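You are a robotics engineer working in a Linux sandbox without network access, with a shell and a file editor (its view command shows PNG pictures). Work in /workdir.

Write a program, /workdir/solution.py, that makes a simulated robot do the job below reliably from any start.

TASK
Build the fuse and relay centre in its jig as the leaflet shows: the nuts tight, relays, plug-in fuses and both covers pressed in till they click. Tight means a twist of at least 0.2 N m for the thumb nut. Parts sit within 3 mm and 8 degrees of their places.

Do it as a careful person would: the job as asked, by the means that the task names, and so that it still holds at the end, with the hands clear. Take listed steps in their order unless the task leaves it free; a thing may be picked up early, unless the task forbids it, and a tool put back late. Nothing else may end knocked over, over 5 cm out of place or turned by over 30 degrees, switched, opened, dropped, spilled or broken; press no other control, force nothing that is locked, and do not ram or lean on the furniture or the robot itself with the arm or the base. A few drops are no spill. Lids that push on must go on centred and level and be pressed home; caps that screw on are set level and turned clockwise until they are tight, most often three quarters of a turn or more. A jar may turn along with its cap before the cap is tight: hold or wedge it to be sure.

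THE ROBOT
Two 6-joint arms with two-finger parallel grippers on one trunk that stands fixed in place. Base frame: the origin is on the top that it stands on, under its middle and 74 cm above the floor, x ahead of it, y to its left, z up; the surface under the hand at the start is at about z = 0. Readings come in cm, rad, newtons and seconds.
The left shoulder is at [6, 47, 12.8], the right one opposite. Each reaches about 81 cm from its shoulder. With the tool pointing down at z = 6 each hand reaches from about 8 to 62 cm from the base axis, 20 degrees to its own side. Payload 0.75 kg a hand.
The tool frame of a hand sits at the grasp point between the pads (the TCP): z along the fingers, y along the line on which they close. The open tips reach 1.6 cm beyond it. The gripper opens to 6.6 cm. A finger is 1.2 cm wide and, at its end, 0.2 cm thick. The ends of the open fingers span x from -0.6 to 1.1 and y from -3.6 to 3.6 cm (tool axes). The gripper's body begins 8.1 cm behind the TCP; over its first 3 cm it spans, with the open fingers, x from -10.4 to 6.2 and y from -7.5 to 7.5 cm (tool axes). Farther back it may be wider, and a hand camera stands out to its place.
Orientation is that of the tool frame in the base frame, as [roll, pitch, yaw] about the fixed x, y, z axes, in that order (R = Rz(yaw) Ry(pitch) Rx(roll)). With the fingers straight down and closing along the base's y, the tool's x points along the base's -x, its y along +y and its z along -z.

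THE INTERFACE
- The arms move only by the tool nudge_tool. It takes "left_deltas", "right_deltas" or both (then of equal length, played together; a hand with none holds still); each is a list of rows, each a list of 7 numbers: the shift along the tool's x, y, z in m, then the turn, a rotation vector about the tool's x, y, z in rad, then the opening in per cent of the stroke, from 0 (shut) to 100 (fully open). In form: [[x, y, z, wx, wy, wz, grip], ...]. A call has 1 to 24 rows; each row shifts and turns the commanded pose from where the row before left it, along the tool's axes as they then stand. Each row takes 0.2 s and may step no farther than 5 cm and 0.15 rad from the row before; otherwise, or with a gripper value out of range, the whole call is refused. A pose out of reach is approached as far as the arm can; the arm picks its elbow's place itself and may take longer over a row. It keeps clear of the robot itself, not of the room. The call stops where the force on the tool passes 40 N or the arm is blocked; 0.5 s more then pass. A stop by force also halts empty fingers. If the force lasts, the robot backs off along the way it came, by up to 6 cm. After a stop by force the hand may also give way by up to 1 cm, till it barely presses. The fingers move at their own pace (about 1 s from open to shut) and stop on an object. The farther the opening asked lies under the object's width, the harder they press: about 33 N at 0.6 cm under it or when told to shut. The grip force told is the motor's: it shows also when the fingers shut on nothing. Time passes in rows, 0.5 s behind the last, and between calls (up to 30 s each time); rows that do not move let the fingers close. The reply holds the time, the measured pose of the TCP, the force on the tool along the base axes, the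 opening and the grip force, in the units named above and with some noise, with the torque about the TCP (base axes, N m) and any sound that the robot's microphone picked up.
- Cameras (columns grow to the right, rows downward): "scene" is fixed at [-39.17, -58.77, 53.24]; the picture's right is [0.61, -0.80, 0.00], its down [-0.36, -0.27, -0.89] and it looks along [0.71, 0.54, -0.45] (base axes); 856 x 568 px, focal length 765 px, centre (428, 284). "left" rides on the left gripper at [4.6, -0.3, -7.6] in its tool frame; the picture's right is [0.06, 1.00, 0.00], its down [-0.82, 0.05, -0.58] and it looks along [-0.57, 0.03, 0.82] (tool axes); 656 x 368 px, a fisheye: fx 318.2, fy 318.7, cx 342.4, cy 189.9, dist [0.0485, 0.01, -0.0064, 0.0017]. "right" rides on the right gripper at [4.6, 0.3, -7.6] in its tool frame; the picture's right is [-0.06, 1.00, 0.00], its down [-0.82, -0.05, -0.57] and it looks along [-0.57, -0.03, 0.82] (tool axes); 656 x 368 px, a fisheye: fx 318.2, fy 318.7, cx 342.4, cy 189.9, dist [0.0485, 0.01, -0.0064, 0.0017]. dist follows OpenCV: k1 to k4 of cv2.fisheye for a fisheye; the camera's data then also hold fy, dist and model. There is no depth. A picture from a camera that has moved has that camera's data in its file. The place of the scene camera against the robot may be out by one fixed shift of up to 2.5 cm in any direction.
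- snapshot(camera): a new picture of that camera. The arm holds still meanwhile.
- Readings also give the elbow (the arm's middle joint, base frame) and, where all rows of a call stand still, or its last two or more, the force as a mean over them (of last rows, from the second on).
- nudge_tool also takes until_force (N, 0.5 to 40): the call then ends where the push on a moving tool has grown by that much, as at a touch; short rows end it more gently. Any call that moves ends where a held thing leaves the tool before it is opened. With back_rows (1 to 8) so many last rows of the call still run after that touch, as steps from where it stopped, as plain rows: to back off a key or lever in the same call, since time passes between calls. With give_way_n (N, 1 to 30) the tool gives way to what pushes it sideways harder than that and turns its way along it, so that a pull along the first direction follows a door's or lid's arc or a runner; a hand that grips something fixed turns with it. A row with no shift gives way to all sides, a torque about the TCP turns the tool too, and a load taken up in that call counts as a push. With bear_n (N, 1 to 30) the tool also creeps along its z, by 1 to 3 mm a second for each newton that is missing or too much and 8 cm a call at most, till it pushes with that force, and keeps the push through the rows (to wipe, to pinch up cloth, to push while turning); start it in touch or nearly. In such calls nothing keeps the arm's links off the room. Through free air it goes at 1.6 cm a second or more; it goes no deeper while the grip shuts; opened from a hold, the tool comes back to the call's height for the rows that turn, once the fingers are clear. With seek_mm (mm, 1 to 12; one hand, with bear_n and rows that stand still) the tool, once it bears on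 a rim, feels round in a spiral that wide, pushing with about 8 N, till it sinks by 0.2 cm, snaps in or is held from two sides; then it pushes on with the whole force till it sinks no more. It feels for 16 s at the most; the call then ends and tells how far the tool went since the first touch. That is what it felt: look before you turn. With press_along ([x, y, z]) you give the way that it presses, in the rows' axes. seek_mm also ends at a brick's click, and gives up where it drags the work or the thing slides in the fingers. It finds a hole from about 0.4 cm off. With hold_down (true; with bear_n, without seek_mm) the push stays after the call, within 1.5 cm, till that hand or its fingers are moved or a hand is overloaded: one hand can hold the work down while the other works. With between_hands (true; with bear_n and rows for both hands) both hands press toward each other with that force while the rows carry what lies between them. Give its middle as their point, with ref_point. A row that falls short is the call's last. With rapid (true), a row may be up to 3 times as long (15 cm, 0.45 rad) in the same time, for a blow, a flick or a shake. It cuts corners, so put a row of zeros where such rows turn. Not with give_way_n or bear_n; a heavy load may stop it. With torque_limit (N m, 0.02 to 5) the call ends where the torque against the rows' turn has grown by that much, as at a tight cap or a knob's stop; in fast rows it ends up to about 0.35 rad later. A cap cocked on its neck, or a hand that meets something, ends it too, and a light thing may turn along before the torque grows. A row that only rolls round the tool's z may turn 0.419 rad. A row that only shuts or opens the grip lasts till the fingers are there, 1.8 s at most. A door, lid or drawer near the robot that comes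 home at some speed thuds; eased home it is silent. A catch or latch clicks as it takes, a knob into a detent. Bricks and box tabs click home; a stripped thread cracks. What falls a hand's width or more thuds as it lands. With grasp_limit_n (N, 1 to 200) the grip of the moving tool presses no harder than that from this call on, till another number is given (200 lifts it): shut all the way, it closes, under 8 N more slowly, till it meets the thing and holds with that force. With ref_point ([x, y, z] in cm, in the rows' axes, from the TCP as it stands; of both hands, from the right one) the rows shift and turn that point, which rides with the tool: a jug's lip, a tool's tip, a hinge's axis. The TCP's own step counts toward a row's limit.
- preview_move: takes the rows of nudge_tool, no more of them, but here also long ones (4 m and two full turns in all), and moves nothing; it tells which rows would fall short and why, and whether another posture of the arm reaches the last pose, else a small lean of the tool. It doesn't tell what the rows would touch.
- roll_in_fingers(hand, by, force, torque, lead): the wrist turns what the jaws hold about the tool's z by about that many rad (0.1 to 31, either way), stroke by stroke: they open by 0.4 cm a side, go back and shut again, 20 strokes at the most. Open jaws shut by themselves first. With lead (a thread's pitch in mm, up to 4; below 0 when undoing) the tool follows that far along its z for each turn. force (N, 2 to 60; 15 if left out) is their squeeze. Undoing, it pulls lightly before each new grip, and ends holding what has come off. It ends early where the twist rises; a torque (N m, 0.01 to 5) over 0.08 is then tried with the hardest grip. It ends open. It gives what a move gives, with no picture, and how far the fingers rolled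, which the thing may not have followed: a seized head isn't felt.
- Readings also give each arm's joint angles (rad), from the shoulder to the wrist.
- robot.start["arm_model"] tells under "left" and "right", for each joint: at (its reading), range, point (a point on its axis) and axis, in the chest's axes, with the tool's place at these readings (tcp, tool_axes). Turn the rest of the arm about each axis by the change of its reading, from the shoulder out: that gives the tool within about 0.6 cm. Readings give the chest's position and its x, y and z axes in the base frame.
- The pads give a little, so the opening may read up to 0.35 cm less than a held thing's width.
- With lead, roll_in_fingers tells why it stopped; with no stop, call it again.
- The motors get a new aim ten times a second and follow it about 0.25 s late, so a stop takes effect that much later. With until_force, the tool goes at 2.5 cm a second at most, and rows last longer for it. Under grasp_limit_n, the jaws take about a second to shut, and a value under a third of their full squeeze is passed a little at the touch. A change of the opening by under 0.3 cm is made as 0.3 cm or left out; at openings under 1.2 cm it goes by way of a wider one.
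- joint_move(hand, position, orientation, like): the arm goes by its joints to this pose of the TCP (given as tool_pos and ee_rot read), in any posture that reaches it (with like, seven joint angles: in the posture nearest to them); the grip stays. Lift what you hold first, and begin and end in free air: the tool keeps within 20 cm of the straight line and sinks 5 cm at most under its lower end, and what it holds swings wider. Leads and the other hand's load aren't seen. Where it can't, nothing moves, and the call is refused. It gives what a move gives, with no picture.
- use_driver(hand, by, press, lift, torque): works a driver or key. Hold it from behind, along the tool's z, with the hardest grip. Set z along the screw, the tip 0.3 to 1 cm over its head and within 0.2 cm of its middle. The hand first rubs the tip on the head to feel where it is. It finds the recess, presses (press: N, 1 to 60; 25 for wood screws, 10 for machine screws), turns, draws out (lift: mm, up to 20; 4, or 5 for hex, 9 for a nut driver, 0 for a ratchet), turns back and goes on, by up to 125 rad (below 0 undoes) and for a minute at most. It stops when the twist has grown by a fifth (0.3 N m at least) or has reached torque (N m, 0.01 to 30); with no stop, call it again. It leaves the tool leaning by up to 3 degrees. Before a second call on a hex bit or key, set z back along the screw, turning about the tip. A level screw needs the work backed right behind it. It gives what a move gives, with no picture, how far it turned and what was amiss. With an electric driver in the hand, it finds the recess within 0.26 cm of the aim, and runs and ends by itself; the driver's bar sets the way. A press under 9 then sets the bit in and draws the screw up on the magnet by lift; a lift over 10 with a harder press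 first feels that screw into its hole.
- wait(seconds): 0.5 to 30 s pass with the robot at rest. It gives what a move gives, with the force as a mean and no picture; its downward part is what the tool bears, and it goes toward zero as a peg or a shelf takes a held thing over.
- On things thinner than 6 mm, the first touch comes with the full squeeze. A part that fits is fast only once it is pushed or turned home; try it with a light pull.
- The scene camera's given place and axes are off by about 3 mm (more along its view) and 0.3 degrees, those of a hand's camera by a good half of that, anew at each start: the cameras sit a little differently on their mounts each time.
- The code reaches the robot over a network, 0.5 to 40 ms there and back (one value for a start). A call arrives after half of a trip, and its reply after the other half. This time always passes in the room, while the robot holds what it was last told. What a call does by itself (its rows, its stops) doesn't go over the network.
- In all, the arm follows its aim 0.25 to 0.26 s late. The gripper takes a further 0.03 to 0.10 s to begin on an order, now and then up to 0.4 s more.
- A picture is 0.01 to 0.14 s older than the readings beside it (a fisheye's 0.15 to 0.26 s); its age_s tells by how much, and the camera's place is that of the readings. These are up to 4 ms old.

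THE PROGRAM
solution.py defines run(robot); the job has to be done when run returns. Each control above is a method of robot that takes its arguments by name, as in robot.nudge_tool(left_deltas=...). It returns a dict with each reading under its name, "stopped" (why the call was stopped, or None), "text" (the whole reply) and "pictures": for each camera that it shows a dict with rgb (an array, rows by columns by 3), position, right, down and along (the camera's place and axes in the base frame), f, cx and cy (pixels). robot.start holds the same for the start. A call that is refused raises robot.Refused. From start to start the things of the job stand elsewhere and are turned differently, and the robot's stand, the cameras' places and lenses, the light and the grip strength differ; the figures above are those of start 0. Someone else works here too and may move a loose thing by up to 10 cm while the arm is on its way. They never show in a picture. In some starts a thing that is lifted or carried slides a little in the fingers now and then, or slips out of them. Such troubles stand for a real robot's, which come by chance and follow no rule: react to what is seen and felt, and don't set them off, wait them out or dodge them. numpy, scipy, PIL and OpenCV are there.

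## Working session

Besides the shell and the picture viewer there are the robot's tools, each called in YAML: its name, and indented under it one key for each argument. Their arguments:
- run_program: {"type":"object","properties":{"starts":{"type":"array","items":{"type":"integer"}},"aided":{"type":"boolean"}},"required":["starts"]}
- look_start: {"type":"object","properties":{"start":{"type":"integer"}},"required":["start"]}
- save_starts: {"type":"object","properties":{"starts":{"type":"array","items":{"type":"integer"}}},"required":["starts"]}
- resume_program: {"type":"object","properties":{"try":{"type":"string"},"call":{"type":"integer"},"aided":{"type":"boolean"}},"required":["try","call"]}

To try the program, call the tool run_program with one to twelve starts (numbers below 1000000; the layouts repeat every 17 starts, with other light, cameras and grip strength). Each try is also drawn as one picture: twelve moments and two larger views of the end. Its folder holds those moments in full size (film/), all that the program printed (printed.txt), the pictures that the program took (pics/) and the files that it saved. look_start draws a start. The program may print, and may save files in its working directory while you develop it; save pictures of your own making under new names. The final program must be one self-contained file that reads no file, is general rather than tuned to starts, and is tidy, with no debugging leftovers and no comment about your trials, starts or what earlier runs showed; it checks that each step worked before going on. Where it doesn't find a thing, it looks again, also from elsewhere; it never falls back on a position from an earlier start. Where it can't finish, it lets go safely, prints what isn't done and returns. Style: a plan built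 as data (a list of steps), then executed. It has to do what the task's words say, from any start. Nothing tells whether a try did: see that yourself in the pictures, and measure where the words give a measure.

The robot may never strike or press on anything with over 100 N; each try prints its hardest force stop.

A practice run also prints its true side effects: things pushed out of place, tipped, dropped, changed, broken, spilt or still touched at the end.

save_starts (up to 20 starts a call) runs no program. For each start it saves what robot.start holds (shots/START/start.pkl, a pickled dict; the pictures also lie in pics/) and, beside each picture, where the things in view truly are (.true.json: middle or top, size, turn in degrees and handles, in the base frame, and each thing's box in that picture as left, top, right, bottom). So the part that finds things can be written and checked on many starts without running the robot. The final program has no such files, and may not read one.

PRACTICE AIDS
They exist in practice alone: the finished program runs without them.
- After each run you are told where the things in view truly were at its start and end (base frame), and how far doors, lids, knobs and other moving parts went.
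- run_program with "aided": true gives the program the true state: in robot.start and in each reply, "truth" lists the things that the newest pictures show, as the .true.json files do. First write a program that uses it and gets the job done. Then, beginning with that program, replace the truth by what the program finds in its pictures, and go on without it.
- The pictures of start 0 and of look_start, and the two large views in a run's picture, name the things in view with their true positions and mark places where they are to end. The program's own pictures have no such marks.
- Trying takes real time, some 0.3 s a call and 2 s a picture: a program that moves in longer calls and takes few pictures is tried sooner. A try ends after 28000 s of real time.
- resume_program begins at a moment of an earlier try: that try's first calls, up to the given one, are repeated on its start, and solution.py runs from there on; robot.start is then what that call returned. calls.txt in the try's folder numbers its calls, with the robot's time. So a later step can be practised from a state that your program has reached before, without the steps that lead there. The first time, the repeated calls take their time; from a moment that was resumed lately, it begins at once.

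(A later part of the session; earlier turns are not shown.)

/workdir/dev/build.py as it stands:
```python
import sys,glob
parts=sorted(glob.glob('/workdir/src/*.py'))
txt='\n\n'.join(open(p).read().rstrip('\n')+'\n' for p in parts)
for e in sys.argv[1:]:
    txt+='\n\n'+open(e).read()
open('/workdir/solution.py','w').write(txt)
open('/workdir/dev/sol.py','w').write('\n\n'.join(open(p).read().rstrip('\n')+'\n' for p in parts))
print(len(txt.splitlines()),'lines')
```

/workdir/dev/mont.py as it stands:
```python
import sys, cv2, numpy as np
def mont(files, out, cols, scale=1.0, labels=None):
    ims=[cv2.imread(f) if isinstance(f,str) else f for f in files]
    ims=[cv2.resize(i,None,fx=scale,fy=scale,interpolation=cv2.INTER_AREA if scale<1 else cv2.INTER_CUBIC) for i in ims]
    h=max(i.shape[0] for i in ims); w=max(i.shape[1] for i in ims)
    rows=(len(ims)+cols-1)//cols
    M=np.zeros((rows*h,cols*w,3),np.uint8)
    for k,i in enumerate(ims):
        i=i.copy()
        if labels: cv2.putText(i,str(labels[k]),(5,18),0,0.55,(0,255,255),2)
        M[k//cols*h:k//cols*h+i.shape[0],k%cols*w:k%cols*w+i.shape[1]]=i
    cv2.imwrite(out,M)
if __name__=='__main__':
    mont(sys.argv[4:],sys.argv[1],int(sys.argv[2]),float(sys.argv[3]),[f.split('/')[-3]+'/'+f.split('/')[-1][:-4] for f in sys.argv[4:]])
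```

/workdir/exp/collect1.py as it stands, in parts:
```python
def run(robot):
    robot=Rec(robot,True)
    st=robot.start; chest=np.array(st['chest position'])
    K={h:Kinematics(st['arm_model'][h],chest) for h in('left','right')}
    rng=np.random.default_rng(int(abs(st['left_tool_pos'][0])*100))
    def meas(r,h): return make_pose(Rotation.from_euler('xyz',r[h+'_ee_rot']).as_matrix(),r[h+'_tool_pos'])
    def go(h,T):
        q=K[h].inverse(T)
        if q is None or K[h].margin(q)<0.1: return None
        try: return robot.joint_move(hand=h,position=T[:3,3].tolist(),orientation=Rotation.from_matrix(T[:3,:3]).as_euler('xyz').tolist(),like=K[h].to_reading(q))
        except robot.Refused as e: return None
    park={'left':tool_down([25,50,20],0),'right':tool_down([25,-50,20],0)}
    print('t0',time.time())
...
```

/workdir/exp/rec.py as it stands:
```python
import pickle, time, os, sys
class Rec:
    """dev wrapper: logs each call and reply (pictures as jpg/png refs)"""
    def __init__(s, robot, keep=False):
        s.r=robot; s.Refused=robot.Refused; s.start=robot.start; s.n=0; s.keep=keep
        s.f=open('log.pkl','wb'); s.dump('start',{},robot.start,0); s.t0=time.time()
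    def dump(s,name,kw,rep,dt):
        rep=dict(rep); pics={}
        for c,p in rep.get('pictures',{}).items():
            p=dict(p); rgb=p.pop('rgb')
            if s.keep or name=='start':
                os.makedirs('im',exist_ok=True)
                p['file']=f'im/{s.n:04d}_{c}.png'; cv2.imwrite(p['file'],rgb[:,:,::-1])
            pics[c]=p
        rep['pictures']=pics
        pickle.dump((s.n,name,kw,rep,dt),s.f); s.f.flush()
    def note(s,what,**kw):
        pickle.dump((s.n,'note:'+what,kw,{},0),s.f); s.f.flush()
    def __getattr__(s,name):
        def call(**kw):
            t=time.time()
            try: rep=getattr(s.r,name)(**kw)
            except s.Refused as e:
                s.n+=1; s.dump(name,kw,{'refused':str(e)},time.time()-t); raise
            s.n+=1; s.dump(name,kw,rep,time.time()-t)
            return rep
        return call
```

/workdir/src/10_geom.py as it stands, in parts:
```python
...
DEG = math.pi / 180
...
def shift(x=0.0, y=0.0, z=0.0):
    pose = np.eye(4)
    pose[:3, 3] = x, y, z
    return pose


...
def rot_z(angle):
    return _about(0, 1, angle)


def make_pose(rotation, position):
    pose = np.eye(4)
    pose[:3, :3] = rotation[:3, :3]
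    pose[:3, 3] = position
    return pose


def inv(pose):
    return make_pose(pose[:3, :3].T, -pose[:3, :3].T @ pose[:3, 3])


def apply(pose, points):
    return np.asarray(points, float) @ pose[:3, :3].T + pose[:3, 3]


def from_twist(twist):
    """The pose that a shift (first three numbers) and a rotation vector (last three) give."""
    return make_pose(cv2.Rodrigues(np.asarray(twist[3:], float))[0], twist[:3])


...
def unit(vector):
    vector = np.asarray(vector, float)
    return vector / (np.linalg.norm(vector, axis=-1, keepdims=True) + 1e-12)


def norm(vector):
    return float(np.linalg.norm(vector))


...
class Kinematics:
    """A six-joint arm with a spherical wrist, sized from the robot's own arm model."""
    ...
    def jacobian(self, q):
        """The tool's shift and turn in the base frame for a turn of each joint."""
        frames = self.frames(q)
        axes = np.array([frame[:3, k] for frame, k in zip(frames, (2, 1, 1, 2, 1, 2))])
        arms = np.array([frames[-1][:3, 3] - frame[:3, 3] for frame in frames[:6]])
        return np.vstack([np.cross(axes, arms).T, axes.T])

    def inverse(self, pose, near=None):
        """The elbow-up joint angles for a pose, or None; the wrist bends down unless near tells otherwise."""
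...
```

run_program:
  starts: [0,17,4,34]
  aided: true

```text
start 0: the program ran to its end; ended at 247 s after 239 calls; force stops 0; side effects: none; picture: runs/005_start0/film.png
truly, at the start (base frame, cm): copper busbar middle [37.4, 42.6, 2.0], turned -53.0 degrees; strip fuse middle [18.1, 18.9, 0.7], turned -57.0 degrees; strip fuse middle [43.0, 19.3, 0.7], turned 100.0 degrees; power relay middle [40.2, -13.2, 1.5], turned 21.0 degrees; power relay middle [17.6, -14.7, 1.3], turned -61.0 degrees; micro relay middle [20.9, -5.7, 0.8], turned -111.0 degrees; micro relay middle [9.3, -3.5, 0.8], turned 91.0 degrees; plug-in fuse middle [44.0, -12.0, 0.5], turned 33.0 degrees; plug-in fuse middle [42.6, 6.3, 0.5], turned 58.0 degrees; plug-in fuse middle [40.8, 0.0, 0.5], turned -20.0 degrees; plug-in fuse middle [15.9, -5.3, 0.5], turned -105.0 degrees; plug-in fuse middle [4.8, -21.7, 0.5], turned -119.0 degrees; plug-in fuse middle [35.1, -18.1, 0.5], turned -27.0 degrees; thumb nut middle [41.4, 31.9, 1.9], turned 162.0 degrees; thumb nut middle [33.9, 48.7, 1.1], turned -123.0 degrees; thumb nut middle [9.7, 25.7, 1.1], turned -129.0 degrees
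truly, at the end (base frame, cm): copper busbar middle [37.4, 42.6, 2.0], turned -53.0 degrees; strip fuse middle [18.1, 18.9, 0.7], turned -57.0 degrees; strip fuse middle [43.0, 19.3, 0.7], turned 100.0 degrees; power relay middle [40.2, -13.2, 1.5], turned 21.0 degrees; power relay middle [17.6, -14.7, 1.3], turned -61.0 degrees; micro relay middle [20.9, -5.7, 0.8], turned -111.0 degrees; micro relay middle [9.3, -3.5, 0.8], turned 91.0 degrees; plug-in fuse middle [44.0, -12.0, 0.5], turned 33.0 degrees; plug-in fuse middle [42.6, 6.3, 0.5], turned 58.0 degrees; plug-in fuse middle [40.8, 0.0, 0.5], turned -20.0 degrees; plug-in fuse middle [15.9, -5.3, 0.5], turned -105.0 degrees; plug-in fuse middle [4.8, -21.7, 0.5], turned -119.0 degrees; plug-in fuse middle [35.1, -18.1, 0.5], turned -27.0 degrees; thumb nut middle [41.4, 31.9, 1.9], turned 162.0 degrees; thumb nut middle [33.9, 48.7, 1.1], turned -123.0 degrees; thumb nut middle [9.7, 25.7, 1.1], turned -129.0 degrees
t0 1798480859.595934
t1 1798481044.6405814
t2 1798481102.4036195

start 17: the program ran to its end; ended at 240 s after 239 calls; force stops 0; side effects: none; picture: runs/005_start17/film.png
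truly, at the start (base frame, cm): copper busbar middle [37.4, 42.6, 2.0], turned -53.0 degrees; strip fuse middle [18.1, 18.9, 0.7], turned -57.0 degrees; strip fuse middle [43.0, 19.3, 0.7], turned 100.0 degrees; power relay middle [40.2, -13.2, 1.5], turned 21.0 degrees; power relay middle [17.6, -14.7, 1.3], turned -61.0 degrees; micro relay middle [20.9, -5.7, 0.8], turned -111.0 degrees; micro relay middle [9.3, -3.5, 0.8], turned 91.0 degrees; plug-in fuse middle [44.0, -12.0, 0.5], turned 33.0 degrees; plug-in fuse middle [42.6, 6.3, 0.5], turned 58.0 degrees; plug-in fuse middle [40.8, 0.0, 0.5], turned -20.0 degrees; plug-in fuse middle [15.9, -5.3, 0.5], turned -105.0 degrees; plug-in fuse middle [4.8, -21.7, 0.5], turned -119.0 degrees; plug-in fuse middle [35.1, -18.1, 0.5], turned -27.0 degrees; thumb nut middle [41.4, 31.9, 1.9], turned 162.0 degrees; thumb nut middle [33.9, 48.7, 1.1], turned -123.0 degrees; thumb nut middle [9.7, 25.7, 1.1], turned -129.0 degrees
truly, at the end (base frame, cm): copper busbar middle [37.4, 42.6, 2.0], turned -53.0 degrees; strip fuse middle [18.1, 18.9, 0.7], turned -57.0 degrees; strip fuse middle [43.0, 19.3, 0.7], turned 100.0 degrees; power relay middle [40.2, -13.2, 1.5], turned 21.0 degrees; power relay middle [17.6, -14.7, 1.3], turned -61.0 degrees; micro relay middle [20.9, -5.7, 0.8], turned -111.0 degrees; micro relay middle [9.3, -3.5, 0.8], turned 91.0 degrees; plug-in fuse middle [44.0, -12.0, 0.5], turned 33.0 degrees; plug-in fuse middle [42.6, 6.3, 0.5], turned 58.0 degrees; plug-in fuse middle [40.8, 0.0, 0.5], turned -20.0 degrees; plug-in fuse middle [15.9, -5.3, 0.5], turned -105.0 degrees; plug-in fuse middle [4.8, -21.7, 0.5], turned -119.0 degrees; plug-in fuse middle [35.1, -18.1, 0.5], turned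 -27.0 degrees; thumb nut middle [41.4, 31.9, 1.9], turned 162.0 degrees; thumb nut middle [33.9, 48.7, 1.1], turned -123.0 degrees; thumb nut middle [9.7, 25.7, 1.1], turned -129.0 degrees
t0 1798480859.8149724
t1 1798481041.605471
t2 1798481103.2000034

start 4: the program ran to its end; ended at 233 s after 239 calls; force stops 0; side effects: none; picture: runs/005_start4/film.png
truly, at the start (base frame, cm): copper busbar middle [20.2, 40.6, 0.7], turned -109.0 degrees; strip fuse middle [45.9, 33.9, 0.7], turned -149.0 degrees; strip fuse middle [13.7, 31.0, 0.7], turned 172.0 degrees; power relay middle [40.8, -16.8, 1.3], turned -68.0 degrees; power relay middle [20.1, -17.8, 1.3], turned 66.0 degrees; micro relay middle [19.4, -22.2, 0.8], turned 168.0 degrees; micro relay middle [14.5, 0.5, 0.8], turned 50.0 degrees; plug-in fuse middle [26.9, -54.7, 0.5], turned -27.0 degrees; plug-in fuse middle [8.6, -16.1, 0.5], turned -175.0 degrees; plug-in fuse middle [20.6, -9.8, 0.5], turned -125.0 degrees; plug-in fuse middle [15.9, -27.3, 0.5], turned -106.0 degrees; plug-in fuse middle [14.5, -36.4, 0.5], turned -83.0 degrees; plug-in fuse middle [27.7, -27.8, 0.5], turned -151.0 degrees; thumb nut middle [55.5, 18.2, 1.1], turned -11.0 degrees; thumb nut middle [21.8, 29.3, 1.9], turned -166.0 degrees; thumb nut middle [15.9, 8.4, 1.1], turned 163.0 degrees
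truly, at the end (base frame, cm): copper busbar middle [20.2, 40.6, 0.7], turned -109.0 degrees; strip fuse middle [45.9, 33.9, 0.7], turned -149.0 degrees; strip fuse middle [13.7, 31.0, 0.7], turned 172.0 degrees; power relay middle [40.8, -16.8, 1.3], turned -68.0 degrees; power relay middle [20.1, -17.8, 1.3], turned 66.0 degrees; micro relay middle [19.4, -22.2, 0.8], turned 168.0 degrees; micro relay middle [14.5, 0.5, 0.8], turned 50.0 degrees; plug-in fuse middle [26.9, -54.7, 0.5], turned -27.0 degrees; plug-in fuse middle [8.6, -16.1, 0.5], turned -175.0 degrees; plug-in fuse middle [20.6, -9.8, 0.5], turned -125.0 degrees; plug-in fuse middle [15.9, -27.3, 0.5], turned -106.0 degrees; plug-in fuse middle [14.5, -36.4, 0.5], turned -83.0 degrees; plug-in fuse middle [27.7, -27.8, 0.5], turned -151.0 degrees; thumb nut middle [55.5, 18.2, 1.1], turned -11.0 degrees; thumb nut middle [21.8, 29.3, 1.9], turned -166.0 degrees; thumb nut middle [15.9, 8.4, 1.1], turned 163.0 degrees
t0 1798480857.6797457
t1 1798481033.8998585
t2 1798481093.0798993

start 34: the program ran to its end; ended at 244 s after 239 calls; force stops 0; side effects: none; picture: runs/005_start34/film.png
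truly, at the start (base frame, cm): copper busbar middle [37.4, 42.6, 2.0], turned -53.0 degrees; strip fuse middle [18.1, 18.9, 0.7], turned -57.0 degrees; strip fuse middle [43.0, 19.3, 0.7], turned 100.0 degrees; power relay middle [40.2, -13.2, 1.5], turned 21.0 degrees; power relay middle [17.6, -14.7, 1.3], turned -61.0 degrees; micro relay middle [20.9, -5.7, 0.8], turned -111.0 degrees; micro relay middle [9.3, -3.5, 0.8], turned 91.0 degrees; plug-in fuse middle [44.0, -12.0, 0.5], turned 33.0 degrees; plug-in fuse middle [42.6, 6.3, 0.5], turned 58.0 degrees; plug-in fuse middle [40.8, 0.0, 0.5], turned -20.0 degrees; plug-in fuse middle [15.9, -5.3, 0.5], turned -105.0 degrees; plug-in fuse middle [4.8, -21.7, 0.5], turned -119.0 degrees; plug-in fuse middle [35.1, -18.1, 0.5], turned -27.0 degrees; thumb nut middle [41.4, 31.9, 1.9], turned 162.0 degrees; thumb nut middle [33.9, 48.7, 1.1], turned -123.0 degrees; thumb nut middle [9.7, 25.7, 1.1], turned -129.0 degrees
truly, at the end (base frame, cm): copper busbar middle [37.4, 42.6, 2.0], turned -53.0 degrees; strip fuse middle [18.1, 18.9, 0.7], turned -57.0 degrees; strip fuse middle [43.0, 19.3, 0.7], turned 100.0 degrees; power relay middle [40.2, -13.2, 1.5], turned 21.0 degrees; power relay middle [17.6, -14.7, 1.3], turned -61.0 degrees; micro relay middle [20.9, -5.7, 0.8], turned -111.0 degrees; micro relay middle [9.3, -3.5, 0.8], turned 91.0 degrees; plug-in fuse middle [44.0, -12.0, 0.5], turned 33.0 degrees; plug-in fuse middle [42.6, 6.3, 0.5], turned 58.0 degrees; plug-in fuse middle [40.8, 0.0, 0.5], turned -20.0 degrees; plug-in fuse middle [15.9, -5.3, 0.5], turned -105.0 degrees; plug-in fuse middle [4.8, -21.7, 0.5], turned -119.0 degrees; plug-in fuse middle [35.1, -18.1, 0.5], turned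 -27.0 degrees; thumb nut middle [41.4, 31.9, 1.9], turned 162.0 degrees; thumb nut middle [33.9, 48.7, 1.1], turned -123.0 degrees; thumb nut middle [9.7, 25.7, 1.1], turned -129.0 degrees
t0 1798480857.9991765
t1 1798481042.6874702
t2 1798481100.262066
```

```bash
cd /workdir; pkill -f 'sleep 20'; for d in $(ls -d runs/* | tail -4); do echo $d; cat $d/printed.txt; ls $d/pics | wc -l; done; sed -n 13,30p tmp/ps.log; ps aux | head -20 | cut -c1-200
```

```text
runs/005_start0
t0 1798480859.595934
t1 1798481044.6405814
t2 1798481102.4036195
104
runs/005_start17
t0 1798480859.8149724
t1 1798481041.605471
t2 1798481103.2000034
104
runs/005_start34
t0 1798480857.9991765
t1 1798481042.6874702
t2 1798481100.262066
104
runs/005_start4
t0 1798480857.6797457
t1 1798481033.8998585
t2 1798481093.0798993
104
1798480876
%CPU   RSS COMMAND
1798480896
%CPU   RSS COMMAND
1798480916
%CPU   RSS COMMAND
USER       PID %CPU %MEM    VSZ   RSS TTY      STAT START   TIME COMMAND
root         1  0.6  0.3  65732 13328 ?        S<Ll 17:55   0:04 /process_api --firecracker-init --addr 0.0.0.0:2024 --max-ws-buffer-size 32768 --block-local-connections --log-vsock-port 5002 --contro
root         2  0.0  0.0      0     0 ?        S    17:55   0:00 [kthreadd]
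root         3  0.0  0.0      0     0 ?        S    17:55   0:00 [pool_workqueue_release]
root         4  0.0  0.0      0     0 ?        I<   17:55   0:00 [kworker/R-rcu_gp]
root         5  0.0  0.0      0     0 ?        I<   17:55   0:00 [kworker/R-sync_wq]
root         6  0.0  0.0      0     0 ?        I<   17:55   0:00 [kworker/R-kvfree_rcu_reclaim]
root         7  0.0  0.0      0     0 ?        I<   17:55   0:00 [kworker/R-slub_flushwq]
root         8  0.0  0.0      0     0 ?        I<   17:55   0:00 [kworker/R-netns]
root        10  0.0  0.0      0     0 ?        I<   17:55   0:00 [kworker/0:0H-kblockd]
root        11  0.0  0.0      0     0 ?        I    17:55   0:00 [kworker/0:1-events]
root        12  0.0  0.0      0     0 ?        I    17:55   0:00 [kworker/u8:0-events_unbound]
root        13  0.0  0.0      0     0 ?        I<   17:55   0:00 [kworker/R-mm_percpu_wq]
root        14  0.0  0.0      0     0 ?        S    17:55   0:00 [ksoftirqd/0]
root        15  0.0  0.0      0     0 ?        I    17:55   0:00 [rcu_preempt]
root        16  0.0  0.0      0     0 ?        S    17:55   0:00 [rcu_exp_par_gp_kthread_worker/0]
root        17  0.0  0.0      0     0 ?        S    17:55   0:00 [rcu_exp_gp_kthread_worker]
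root        18  0.0  0.0      0     0 ?        S    17:55   0:00 [migration/0]
root        19  0.0  0.0      0     0 ?        I<   17:55   0:00 [kworker/R-vmap_drain]
root        20  0.0  0.0      0     0 ?        I<   17:55   0:00 [kworker/R-vmap_drain_helpers]
```

```bash
cd /workdir; pkill -f 'ps -eo' ; for p in $(pgrep -f 'while true'); do kill $p; done 2>/dev/null; cat > dev/util.py <<'E'
import pickle,sys,os,cv2,numpy as np
sys.path.insert(0,'/workdir/dev')
from mont import mont
np.set_printoptions(precision=3,suppress=True,linewidth=200)
def load(run):
    L=[]
    with open(f'{run}/log.pkl','rb') as f:
        while True:
            try: L.append(pickle.load(f))
            except Exception: break
    return L
def pic(run,n,cam,p):
    p=dict(p)
    f=f"{run}/{p['file']}" if 'file' in p else f"{run}/pics/{n:03d}_{cam}.png"
    p['rgb']=cv2.imread(f)[:,:,::-1].copy()
    return p
def gam(im,g=0.6): return (255*(im/255.)**g).astype(np.uint8)
E
python3 - <<'E'
import sys; sys.path.insert(0,'dev')
from util import *; from sol import *
for run in ('runs/005_start0','runs/005_start17'):
  L=load(run); st=L[0][3]
  K={h:Kinematics(st['arm_model'][h],np.array(st['chest position'])) for h in('left','right')}
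  last=None;k=0
  for n,name,kw,rep,dt in L:
    if name in('nudge_tool','joint_move') and 'refused' not in rep: last=rep; ln=name; ldt=dt
    if name=='note:cmd':
        h=kw['hand']; qc=K[h].inverse(kw['T'])
        T=make_pose(Rotation.from_euler('xyz',last[h+'_ee_rot']).as_matrix(),last[h+'_tool_pos']); q=K[h].inverse(T)
        if ln=='joint_move': q0=qc; k+=1; print(h,qc)
        tau=K[h].jacobian(q).T@np.r_[np.array(last[h+'_ft_force'])/100,last[h+'_ft_torque']]
        if k==1 or (k==2 and run.endswith('0')): print(np.round((qc-q0)*1000).astype(int),np.round((q-qc)*1000,1),tau.round(2),round(ldt,1))
E
```

```text
right [ 1.116  0.53   1.164  0.     1.447 -0.455]
[0 0 0 0 0 0] [-1.4  6.7 -7.8  0.2 11.3  0.8] [-0.31 -1.44 -1.13 -0.12 -0.15 -0.01] 0.6
[  5 -12  10   7   8   8] [-3.7 19.2 -6.1 -3.2 -0.5 -6.5] [ 0.02 -0.88 -1.32 -0.03 -0.78 -0.02] 0.5
[ 10 -25  20  15  15  15] [-1.6 31.7 -3.  -8.2 -4.6  2. ] [ 0.06 -0.39 -1.99 -0.02 -1.61  0.  ] 0.6
[ 15 -38  30  22  23  23] [-1.9 43.5 -2.6 -5.2 -6.1 -3.7] [ 0.15 -0.42 -2.34 -0.03 -1.91 -0.05] 0.5
[ 20 -50  40  30  30  30] [ -1.2  42.1   3.4  -4.6 -10.4   0.6] [-0.11 -0.11 -2.74 -0.11 -2.4  -0.05] 0.5
[ 20 -50  40  30  30  30] [ -1.   41.2   5.4  -4.6 -11.4   0.7] [-0.42 -0.25 -2.78 -0.18 -2.36 -0.  ] 0.5
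[ 15 -38  30  22  23  23] [ 3.3 28.9 13.9  2.4 -2.5 -0.3] [0.18 1.03 1.33 0.15 0.49 0.04] 0.7
[ 10 -25  20  15  15  15] [ 1.5 16.6 13.3 -0.2  3.4  2.3] [-0.13  1.29  2.65  0.    1.65  0.01] 0.5
[  5 -12  10   7   8   8] [ 3.4  5.8 15.6  0.1  3.6  7.3] [-0.18  1.13  2.89 -0.04  2.    0.01] 0.5
[0 0 0 0 0 0] [ 1.1  8.  13.7  4.9  4.   0.8] [0.05 1.32 3.11 0.06 2.13 0.01] 0.6
[ -5  13 -10  -8  -7  -7] [-1.5  3.1 20.2  7.2  1.7  3.3] [0.34 0.65 2.81 0.2  2.22 0.01] 0.5
[-10  25 -20 -15 -15 -15] [ 2.1  5.2 18.7  4.   4.1  1.9] [0.6  0.69 2.49 0.3  1.92 0.01] 0.5
[-15  38 -30 -23 -23 -22] [ 1.8  8.5 11.4  2.4  3.9  0.4] [0.43 0.74 2.94 0.26 2.18 0.03] 0.5
[-20  50 -40 -30 -30 -30] [ 1.3  7.2 12.3  6.7  6.5  4.8] [0.34 1.22 3.1  0.24 2.22 0.01] 0.5
[-20  50 -40 -30 -30 -30] [ 1.6  6.8 12.7  5.4  4.7  4.3] [-0.06  0.58  2.46  0.1   2.    0.03] 0.5
[-15  38 -30 -23 -22 -22] [-2.4 19.7  2.4 -2.1 -2.8 -2.2] [ 0.09 -0.29 -0.54  0.05 -0.46  0.01] 0.5
[-10  25 -20 -15 -15 -15] [-5.  33.5 -6.9  0.2 -2.7 -7.7] [-0.33 -0.84 -2.27 -0.21 -1.69 -0.01] 0.5
[ -5  13 -10  -8  -7  -7] [-2.6 44.6 -1.1 -1.6 -8.3 -4.4] [-0.   -0.5  -2.85 -0.03 -2.37 -0.01] 0.5
[0 0 0 0 0 0] [-3.6 50.8 -9.1 -1.4  1.1 -0.8] [-0.16 -0.32 -2.79 -0.03 -2.41  0.04] 0.5
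[ 20 -50  40  30  30  30] [-4.  40.9  2.7 -6.9 -9.1 -6.9] [-0.04 -0.66 -3.16 -0.1  -2.48 -0.02] 0.7
[-20  50 -40 -30 -30 -30] [ 1.7 -6.2 33.7  4.9 -4.8 -0.2] [-0.21  1.18  3.03  0.05  2.14  0.07] 0.6
right [ 0.563 -0.345  2.366 -0.     1.12   0.563]
[0 0 0 0 0 0] [ 2.2 -2.7 -5.1 -1.5  8.7  2.2] [ 0.   -0.77 -1.43  0.04 -0.12  0.01] 0.7
[  5 -13  10   8   8   8] [-1.9  9.8 -2.5 -1.8 -1.3 -5.2] [ 0.19 -0.53 -1.51  0.12 -0.38 -0.01] 0.5
[ 10 -25  20  15  15  15] [-6.5 22.4 -3.9 -2.  -7.5 -8.6] [ 0.13 -0.38 -2.01  0.03 -1.28 -0.04] 0.5
[ 15 -37  30  23  23  23] [-2.5 23.4 -3.9 -2.6 -6.8 -3.1] [-0.21 -0.16 -1.95 -0.18 -1.43 -0.  ] 0.5
[ 20 -50  40  30  30  30] [-5.4 24.6 -5.3 -2.6 -5.4 -6.5] [-0.02 -0.38 -2.39 -0.02 -1.58 -0.  ] 0.5
[ 20 -50  40  30  30  30] [-6.1 24.9 -5.1 -1.4 -4.2 -7.7] [-0.08 -0.12 -2.   -0.07 -1.52 -0.01] 0.5
[ 15 -38  30  22  23  22] [ 1.8 11.1  5.5 -1.   3.5  5.6] [-0.02  0.21  0.27  0.04  0.07  0.03] 0.7
[ 10 -25  20  15  15  15] [ 4.  -1.8 15.2  0.7  4.4  5.8] [0.27 0.49 1.77 0.3  1.03 0.03] 0.6
[  5 -12  10   8   8   8] [-0.6 -0.6 13.3  3.8  6.7 -1.5] [0.05 0.32 1.62 0.17 1.05 0.06] 0.6
[0 0 0 0 0 0] [-1.  -4.9 19.   4.9 -0.3 -3.6] [-0.01  0.65  2.38  0.05  1.29  0.03] 0.8
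[ -5  13 -10  -7  -8  -8] [-2.6 -2.  13.9  5.9  3.4 -5. ] [0.2  0.47 2.16 0.2  1.28 0.01] 0.5
[-10  25 -20 -15 -15 -15] [-4.1 -2.9 12.2  4.1  8.9 -4.9] [0.23 0.62 2.32 0.29 1.27 0.04] 0.6
[-15  37 -30 -23 -22 -22] [-3.6 -5.7 12.   4.7  6.5 -0.6] [0.24 0.52 2.37 0.26 1.42 0.02] 0.5
[-20  50 -40 -30 -30 -30] [-0.1 -6.4 14.4  7.   7.8  0.9] [-0.05  0.44  1.87  0.07  1.13  0.03] 0.6
[-20  50 -40 -30 -30 -30] [-0.4 -5.5 13.2  7.   8.   0.6] [0.03 0.65 2.31 0.17 1.29 0.05] 0.6
[-15  37 -30 -23 -22 -22] [-4.3  7.3  2.5 -0.5  0.9 -6.8] [ 0.09  0.17  0.64  0.05  0.1  -0.01] 0.6
[-10  25 -20 -15 -15 -15] [-3.1 20.3 -4.2 -1.2 -5.6 -4.4] [-0.18 -0.46 -2.17 -0.24 -1.33 -0.03] 0.6
[ -5  13 -10  -7  -8  -7] [-2.4 28.4 -5.1 -0.  -7.1 -1.1] [ 0.12 -0.26 -2.23  0.   -1.44 -0.04] 0.6
[0 0 0 0 0 0] [  0.1  22.2   1.5   1.3 -11.4  -2.1] [ 0.07 -0.23 -2.17 -0.05 -1.5  -0.03] 0.6
[ 20 -50  40  30  30  30] [ -7.1  25.7   1.3  -3.8 -14.6  -7.9] [-0.19 -0.26 -2.36 -0.2  -1.64 -0.04] 0.6
[-20  50 -40 -30 -30 -30] [ 3.  -6.5 14.5  3.9  7.1  5.4] [0.   0.75 2.53 0.1  1.34 0.04] 0.7
left [-1.116  0.531  1.163 -0.     1.448  0.455]
left [-0.564 -0.344  2.366  0.     1.12  -0.564]
right [ 1.116  0.53   1.164  0.     1.447 -0.454]
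[0 0 0 0 0 0] [-2.3  3.9 -4.1  2.9  7.2  0.6] [-0.13 -1.   -0.84 -0.01 -0.07  0.03] 0.7
[  5 -13  10   7   8   8] [-2.1 17.4 -4.7 -1.3 -1.4 -2.1] [ 0.21 -1.54 -1.93  0.04 -0.96  0.01] 0.5
[ 10 -25  20  15  15  15] [-4.  28.2 -1.1 -2.1 -2.2 -8.1] [ 0.13 -0.2  -2.08 -0.04 -1.82 -0.01] 0.5
[ 15 -37  30  22  22  23] [ -3.8  39.9   4.9  -5.1 -10.   -2.7] [ 0.04 -0.44 -3.02 -0.   -2.41 -0.02] 0.5
[ 20 -50  40  30  30  30] [-2.6 41.2  3.6 -5.  -9.5 -6.8] [-0.34 -0.2  -2.83 -0.16 -2.39 -0.03] 0.5
[ 20 -50  40  30  30  30] [ -2.5  39.9   5.8  -5.  -10.4  -6.7] [ 0.   -0.56 -2.92  0.   -2.3  -0.02] 0.5
[ 15 -37  30  22  22  23] [ 3.4 27.8 12.4  0.8 -0.7  2.9] [0.84 1.48 2.07 0.37 0.87 0.01] 0.7
[ 10 -25  20  15  15  15] [ 2.4 14.9 14.4  3.6  3.3  5.8] [0.05 0.76 2.18 0.07 1.57 0.03] 0.5
[  5 -12  10   7   8   8] [ 1.4  6.5 12.3  4.9  7.6  0.9] [0.06 1.01 2.99 0.09 2.16 0.04] 0.5
[0 0 0 0 0 0] [ 0.9  4.9  9.8  7.6 10.1  3.3] [ 0.34  1.01  2.82  0.17  2.02 -0.01] 0.5
[ -5  12 -10  -7  -8  -8] [ 1.6 10.2  3.7  2.7 15.5  1. ] [-0.06  0.64  2.66  0.09  2.12  0.06] 0.5
[-10  25 -20 -15 -15 -15] [ 0.  11.2  2.8  5.9 12.7  4.5] [0.07 1.19 3.28 0.09 2.37 0.04] 0.5
[-15  38 -30 -23 -23 -22] [ 2.4 10.4  4.9 -1.2  6.7  0.4] [-0.18  1.22  3.13  0.01  2.24  0.01] 0.5
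[-20  50 -40 -30 -30 -30] [-0.9  9.3  7.7  6.8  6.8  3.7] [-0.1   1.19  3.    0.08  2.14  0.02] 0.5
[-20  50 -40 -30 -30 -30] [-1.  10.3  5.6  6.8  7.9  3.5] [0.16 1.51 3.18 0.21 2.15 0.05] 0.5
[-15  38 -30 -22 -23 -23] [-3.1 22.5 -2.9 -0.7 -0.8 -3. ] [ 0.3  -1.01 -1.35  0.07 -0.7   0.  ] 0.5
[-10  25 -20 -15 -15 -15] [-2.5 33.3 -5.6  1.2 -5.6 -6.3] [-0.56 -0.9  -2.15 -0.28 -1.53 -0.03] 0.5
[ -5  12 -10  -7  -8  -8] [-2.3 43.3  2.8 -2.5 -9.1 -4. ] [-0.21 -0.26 -2.7  -0.15 -2.33 -0.03] 0.5
[0 0 0 0 0 0] [-2.4 48.8 -3.3 -1.8 -1.8  0.4] [ 0.06 -0.25 -2.71 -0.06 -2.31 -0.03] 0.5
[ 20 -50  40  30  30  30] [  3.6  48.2 -11.1  -5.8   0.8   2.8] [ 0.12 -0.16 -2.77  0.01 -2.43 -0.02] 0.7
[-20  50 -40 -30 -30 -30] [ 0.4  1.6 18.9  4.9  4.5  2.3] [ 0.02  1.12  2.94  0.06  2.11 -0.  ] 0.7
right [ 0.564 -0.345  2.367 -0.     1.119  0.564]
left [-1.116  0.53   1.164 -0.     1.447  0.454]
left [-0.564 -0.345  2.367  0.     1.12  -0.564]
```

```bash
cd /workdir
python3 - <<'E'
import sys; sys.path.insert(0,'dev')
from util import *
run='runs/005_start17'
L=load(run); ims=[];lab=[]
for n,name,kw,rep,dt in L:
    if name=='snapshot' and kw['camera']!='scene':
        ims.append(gam(pic(run,n,kw['camera'],rep['pictures'][kw['camera']])['rgb'][::-1,::-1,::-1].copy(),0.8)); lab.append(n)
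mont(ims[:30],'tmp/a.png',5,0.5,lab)
E
```

```text
(no output)
```

View /workdir/tmp/a.png

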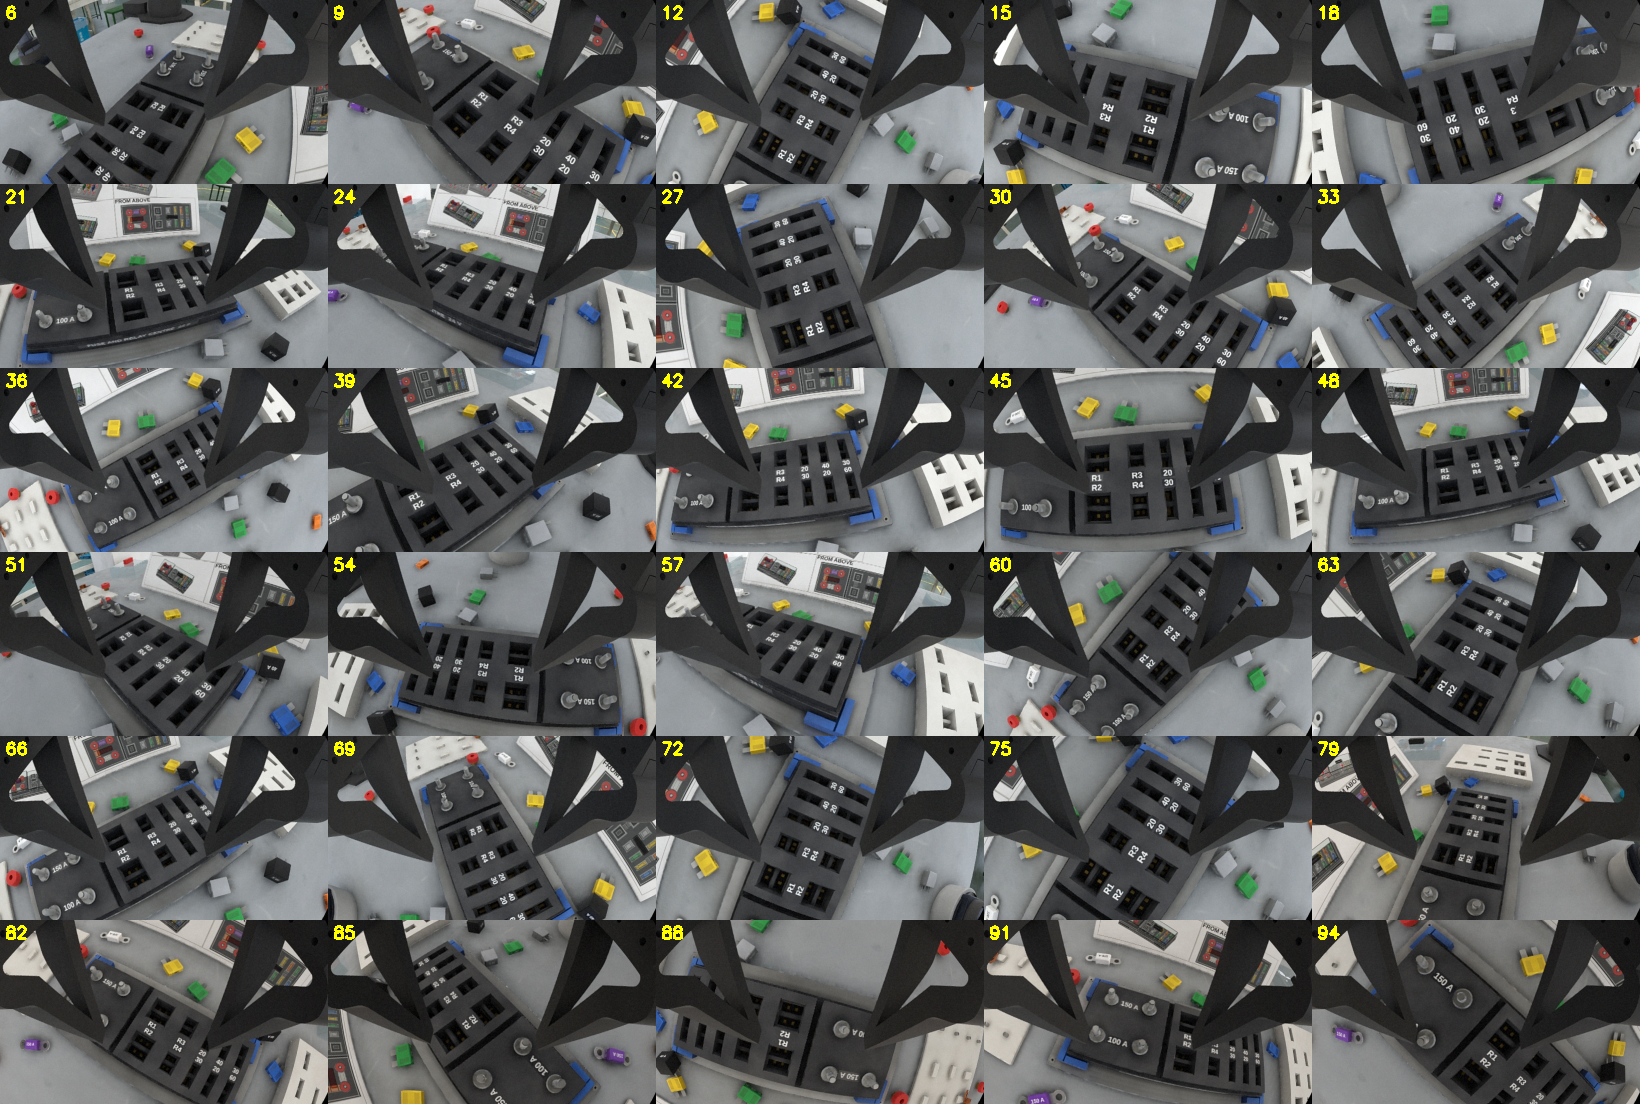

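```bash
cd /workdir; cat > src/20_view.py <<'E'
# ---------------------------------------------------------------- pictures

class View:
    """One picture with its lens; pose is the camera's place, with x right, y down and z along."""

    def __init__(self, data):
        self.rgb = np.asarray(data["rgb"])
        self.height, self.width = self.rgb.shape[:2]
        self.focal = np.array([data["f"], data.get("fy", data["f"])], float)
        self.centre = np.array([data["cx"], data["cy"]], float) - 0.5
        self.dist = np.array(data["dist"], float) if data.get("model") == "fisheye" else None
        u, _, vt = np.linalg.svd(np.array([data["right"], data["down"], data["along"]], float).T)
        self.read_pose = make_pose(u @ vt, data["position"])
        self.pose = self.read_pose.copy()
        self.image = self.rgb.astype(np.float32)

    def _warp(self, theta):
        t2, k = theta * theta, self.dist
        return theta * (1 + t2 * (k[0] + t2 * (k[1] + t2 * (k[2] + t2 * k[3]))))

    def lens(self, points):
        """Pixels of points given in the camera's frame."""
        flat, depth = points[..., :2], points[..., 2]
        if self.dist is None:
            return flat / np.maximum(depth, 1e-3)[..., None] * self.focal + self.centre
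        radius = np.sqrt(flat[..., 0] ** 2 + flat[..., 1] ** 2) + 1e-9
        return flat * (self._warp(np.arctan2(radius, depth)) / radius)[..., None] * self.focal + self.centre

    def project(self, points):
        return self.lens(apply(inv(self.pose), points))

    def rays(self, pixels):
        flat = (np.asarray(pixels, float) - self.centre) / self.focal
        if self.dist is None:
            return unit(np.concatenate([flat, np.ones_like(flat[..., :1])], -1)) @ self.pose[:3, :3].T
        radius = np.linalg.norm(flat, axis=-1, keepdims=True) + 1e-9
        grid = np.linspace(0, 1.5, 300)
        theta = np.interp(radius, self._warp(grid), grid)
        return np.concatenate([flat / radius * np.sin(theta), np.cos(theta)], -1) @ self.pose[:3, :3].T

    def on_level(self, pixels, height):
        rays = self.rays(pixels)
        return self.pose[:3, 3] + rays * ((height - self.pose[2, 3]) / np.minimum(rays[..., 2:], -1e-3))

    def inside(self, pixels, margin=2):
        return ((pixels[..., 0] > margin) & (pixels[..., 0] < self.width - 1 - margin)
                & (pixels[..., 1] > margin) & (pixels[..., 1] < self.height - 1 - margin))


def sample(image, pixels):
    """The image's values at these pixels, for an array of pixels of any shape."""
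    flat = pixels.reshape(-1, 2).astype(np.float32)
    count = len(flat)
    flat = np.concatenate([flat, np.zeros((256 - count % 256, 2), np.float32)]).reshape(-1, 256, 2)
    values = cv2.remap(image, flat, None, cv2.INTER_LINEAR, borderMode=cv2.BORDER_REPLICATE)
    return values.reshape((-1,) + image.shape[2:])[:count].reshape(pixels.shape[:-1] + image.shape[2:])


def level_grid(x_range, y_range, height, step):
    xs, ys = np.meshgrid(np.arange(*x_range, step), np.arange(*y_range, step), indexing="ij")
    return np.stack([xs, ys, np.full_like(xs, height)], -1)
E
cat >> dev/util.py <<'E'
def views(run,cams=('left','right')):
    from sol import View
    out=[];last=None
    for n,name,kw,rep,dt in load(run):
        if 'left_tool_pos' in rep: last=rep
        if name=='snapshot' and kw['camera'] in cams:
            c=kw['camera']; v=View(pic(run,n,c,rep['pictures'][c])); v.n=n; v.hand=c; v.rep=last; v.truth=rep.get('truth'); v.run=run
            out.append(v)
    return out
def ortho(v,T,xr,yr,z,step,grid=True,g=0.7):
    from sol import level_grid,sample,apply
    G=level_grid(xr,yr,z,step); px=v.project(apply(T,G))
    im=sample(v.image,px)*v.inside(px)[...,None]
    return gridded(gam(im[:,:,::-1],g),xr,yr,step) if grid else im
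def gridded(im,xr,yr,step,every=1):
    im=np.ascontiguousarray(im[::-1,::-1]); H,W=im.shape[:2]
    for x in range(int(np.ceil(xr[0])),int(xr[1])+1,every):
        r=int(round(H-1-(x-xr[0])/step)); cv2.putText(im,str(x),(0,r+4),0,0.4,(0,255,255),1)
        for y in range(int(np.ceil(yr[0])),int(yr[1])+1,every):
            c=int(round(W-1-(y-yr[0])/step)); cv2.circle(im,(c,r),1,(0,255,0),-1)
    for y in range(int(np.ceil(yr[0])),int(yr[1])+1,every):
        c=int(round(W-1-(y-yr[0])/step)); cv2.putText(im,str(y),(c-6,12),0,0.4,(0,255,255),1)
    return im
E
python3 dev/build.py >/dev/null; python3 - <<'E'
import sys; sys.path.insert(0,'dev')
from util import *; from sol import *
V={v.n:v for v in views('runs/005_start17')}
mont([ortho(V[n],np.eye(4),(23,39),(-13,21),3,0.04) for n in (45,69,91,27)],'tmp/a.png',2)
v=V[45]; h='right'; r=v.rep
T=make_pose(Rotation.from_euler('xyz',r[h+'_ee_rot']).as_matrix(),r[h+'_tool_pos']); print(inv(T)@v.pose)
v=V[91]; h='left'; r=v.rep
T=make_pose(Rotation.from_euler('xyz',r[h+'_ee_rot']).as_matrix(),r[h+'_tool_pos']); print(inv(T)@v.pose)
E
```

```text
[[-0.061 -0.817 -0.574  4.736]
 [ 0.998 -0.05  -0.035  0.15 ]
 [ 0.    -0.575  0.818 -7.715]
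 [ 0.     0.     0.     1.   ]]
[[ 0.058 -0.817 -0.574  4.61 ]
 [ 0.998  0.048  0.034 -0.297]
 [-0.    -0.575  0.818 -7.605]
 [ 0.     0.     0.     1.   ]]
```

View /workdir/tmp/a.png

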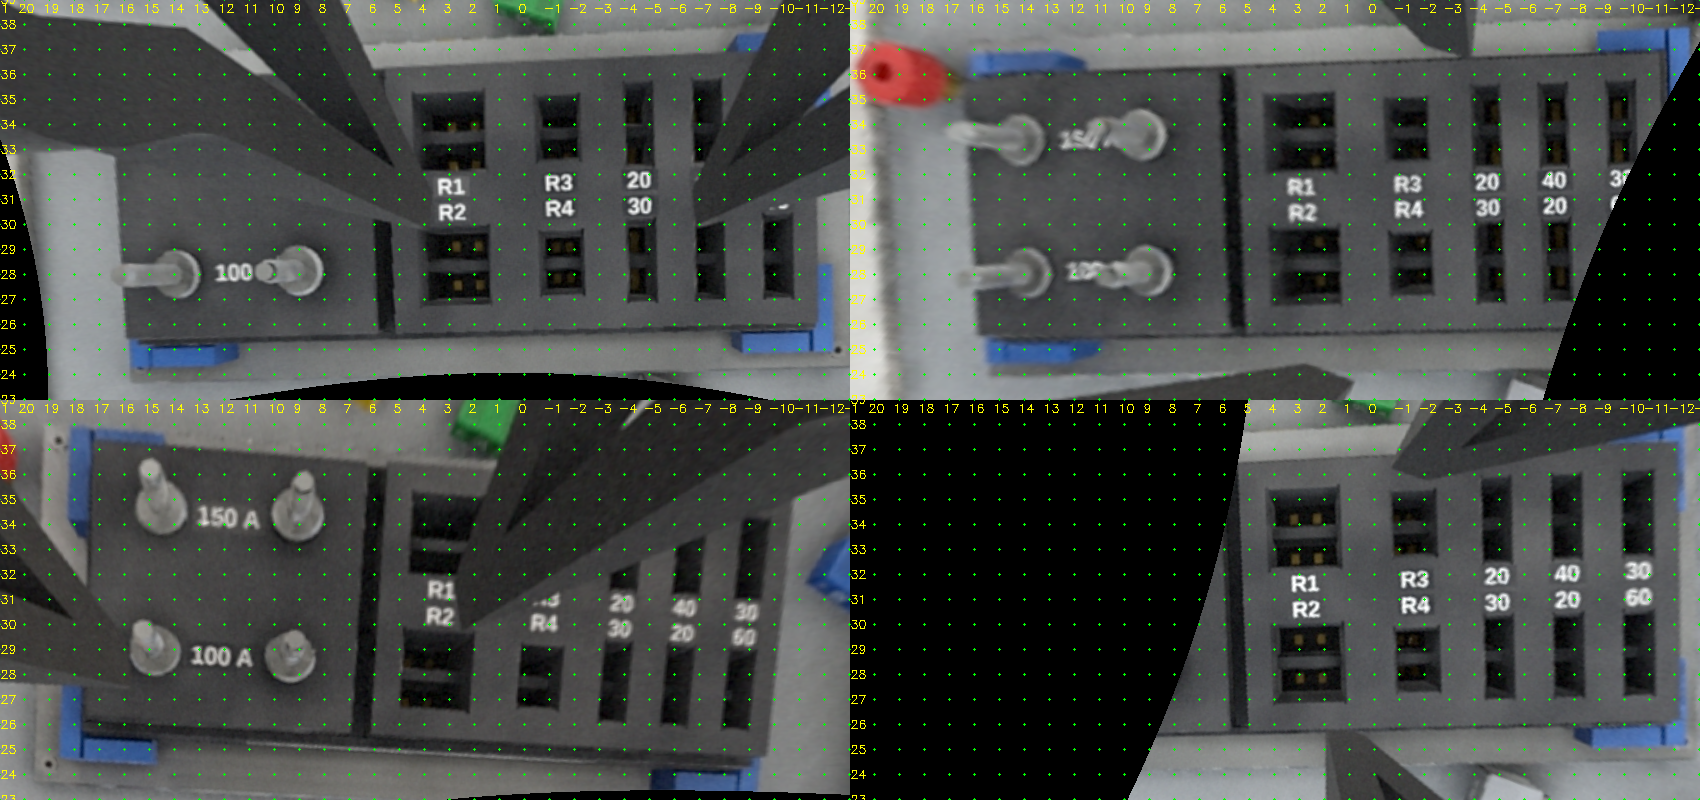

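```bash
cd /workdir; cat > dev/ba0.py <<'E'
# direct multi-view alignment on the socket plate -> poses in a box frame
import sys; sys.path.insert(0,'dev')
from util import *; from sol import *
from scipy.optimize import least_squares
ALL=[]
for run in ('runs/005_start0','runs/005_start17','runs/005_start34','runs/005_start4'):
    V=views(run)
    for h in('left','right'):
        W=[v for v in V if v.hand==h]
        S=np.array([v.image.mean(2)/np.median(v.image) for v in W]); S=np.array([cv2.GaussianBlur(v.image.mean(2),(0,0),1) for v in W])
        mx=np.percentile(S,92,axis=0); m=(mx<0.45*np.percentile(S,90)).astype(np.uint8)
        sd=S.std(0)/S.mean(0)
        m=(cv2.GaussianBlur(S.std(0),(0,0),1)<7).astype(np.uint8)
        m=cv2.morphologyEx(m,cv2.MORPH_OPEN,np.ones((7,7)))
        m=cv2.dilate(m,np.ones((9,9)))
        for v in W: v.free=(1-m).astype(np.float32); v.gray=v.image.mean(2)
        cv2.imwrite(f'tmp/mask_{run[-2:]}_{h}.png',m*255)
    ALL+=V
B0=shift(31.1,2.4,0)@rot_z(2*DEG)
ST=0.05; XR=(-5.0,5.0); YR=(-13.6,3.6); G=level_grid(XR,YR,3.0,ST)
def feat(v,C,G=G):
    px=v.lens(apply(inv(C),G)); g=sample(v.gray,px); w=(sample(v.free,px)>0.99)&v.inside(px)
    if w.sum()<100: return g*0,w
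    return np.log(g/np.median(g[w])+0.25).astype(np.float32),w
ref=[v for v in ALL if v.run.endswith('17') and v.n==27][0]
ref.C=inv(B0)@ref.pose@np.eye(4); ref.C=shift(-0.3,0,0)@ref.C
tm,tw=feat(ref,ref.C); tm=tm*tw
def coarse(v,tm):
    best=None; st=0.15
    t=cv2.resize(tm,None,fx=ST/st,fy=ST/st,interpolation=cv2.INTER_AREA); t=cv2.GaussianBlur(t,(0,0),1); t-=cv2.GaussianBlur(t,(0,0),5)
    for a in np.arange(-21,22,3):
        B=shift(31,2.4 if not v.run.endswith('t4') else -3,0)@rot_z(a*DEG); C=inv(B)@v.read_pose
        GG=level_grid((XR[0]-6,XR[1]+6),(YR[0]-9,YR[1]+9),3,st); px=v.lens(apply(inv(C),GG))
        w=((sample(v.free,px)>0.99)&v.inside(px)).astype(np.float32)
        g=np.log(sample(cv2.GaussianBlur(v.gray,(0,0),1),px)+8); bl=lambda x,s:cv2.GaussianBlur(x*w,(0,0),s)/(cv2.GaussianBlur(w,(0,0),s)+1e-3)
        f=np.clip((bl(g,1)-bl(g,5))*w,-.6,.6).astype(np.float32)
        r=cv2.matchTemplate(f,t,cv2.TM_CCORR_NORMED); i,j=np.unravel_index(r.argmax(),r.shape)
        if best is None or r[i,j]>best[0]: best=(r[i,j],shift(-(i*st-6),-(j*st-9),0)@C)
    return best
def refine(v,tm,blurs):
    for b in blurs:
        k=max(1,int(b/1.5)); t=cv2.GaussianBlur(tm,(0,0),b)
        for it in range(6):
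            f,w=feat(v,v.C); wf=w.astype(np.float32)
            fb=cv2.GaussianBlur(f*wf,(0,0),b)/(cv2.GaussianBlur(wf,(0,0),b)+1e-4); w=cv2.GaussianBlur(wf,(0,0),b)>0.95
            w[:3]=w[-3:]=False; w[:,:3]=w[:,-3:]=False
            if w.sum()<3000: return 0
            gx,gy=np.gradient((fb+t)/2,ST); P=G[w][::k]; d=P-v.C[:3,3]
            g=np.stack([gx[w][::k],gy[w][::k]],1); g3=np.c_[g,-(g*d[:,:2]).sum(1)/d[:,2]]
            Q=(P-[0,-5,3])/10
            J=np.c_[g3,np.cross(P-[0,-5,3],g3),t[w][::k],np.ones(len(P)),Q[:,:2]]; r=(fb-t)[w][::k]
            wt=np.ones(len(r))
            for _ in range(3):
                x=np.linalg.solve(J.T@(J*wt[:,None])+np.diag([1,1,1,100,100,100,1,1,1,1])*.3,J.T@(r*wt)); e=r-J@x; wt=1/(1+(e/0.15)**2)
            v.C=shift(0,-5,3)@from_twist(x[:6])@shift(0,5,-3)@v.C
    v.cover=w.mean()
    return np.corrcoef(fb[w],t[w])[0,1]
for rnd in range(3):
    for v in ALL:
        if rnd==0 or v.q<0.75:
            _,v.C=coarse(v,tm); v.q=refine(v,tm,(8,4,2))
        else: v.q=refine(v,tm,(2,1))
    good=[v for v in ALL if v.q>0.75]
    F=[feat(v,v.C) for v in good]; ws=[w*(10/norm(v.C[:3,3]-[0,-5,3]))**2 for (f,w),v in zip(F,good)]
    tm=(sum(f*w for (f,_),w in zip(F,ws))/sum(ws)).astype(np.float32)
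    print(rnd,len(good),np.median([v.q for v in good]),flush=True)
pickle.dump(({(v.run,v.n):(v.C,v.q,getattr(v,'cover',0)) for v in ALL},tm,{(v.run,v.hand):v.free for v in ALL}),open('data/ba0.pkl','wb'))
im=np.clip((tm+1)*100,0,255).astype(np.uint8); cv2.imwrite('tmp/a.png',gridded(cv2.cvtColor(cv2.resize(im,None,fx=3,fy=3),cv2.COLOR_GRAY2BGR),XR,YR,ST/3))
E
time python3 dev/ba0.py
```

```text
0 166 0.9619572544611033
1 166 0.9724335454544831
2 166 0.9721270690558697
real	1m52.743s
user	2m59.209s
sys	0m1.336s
```

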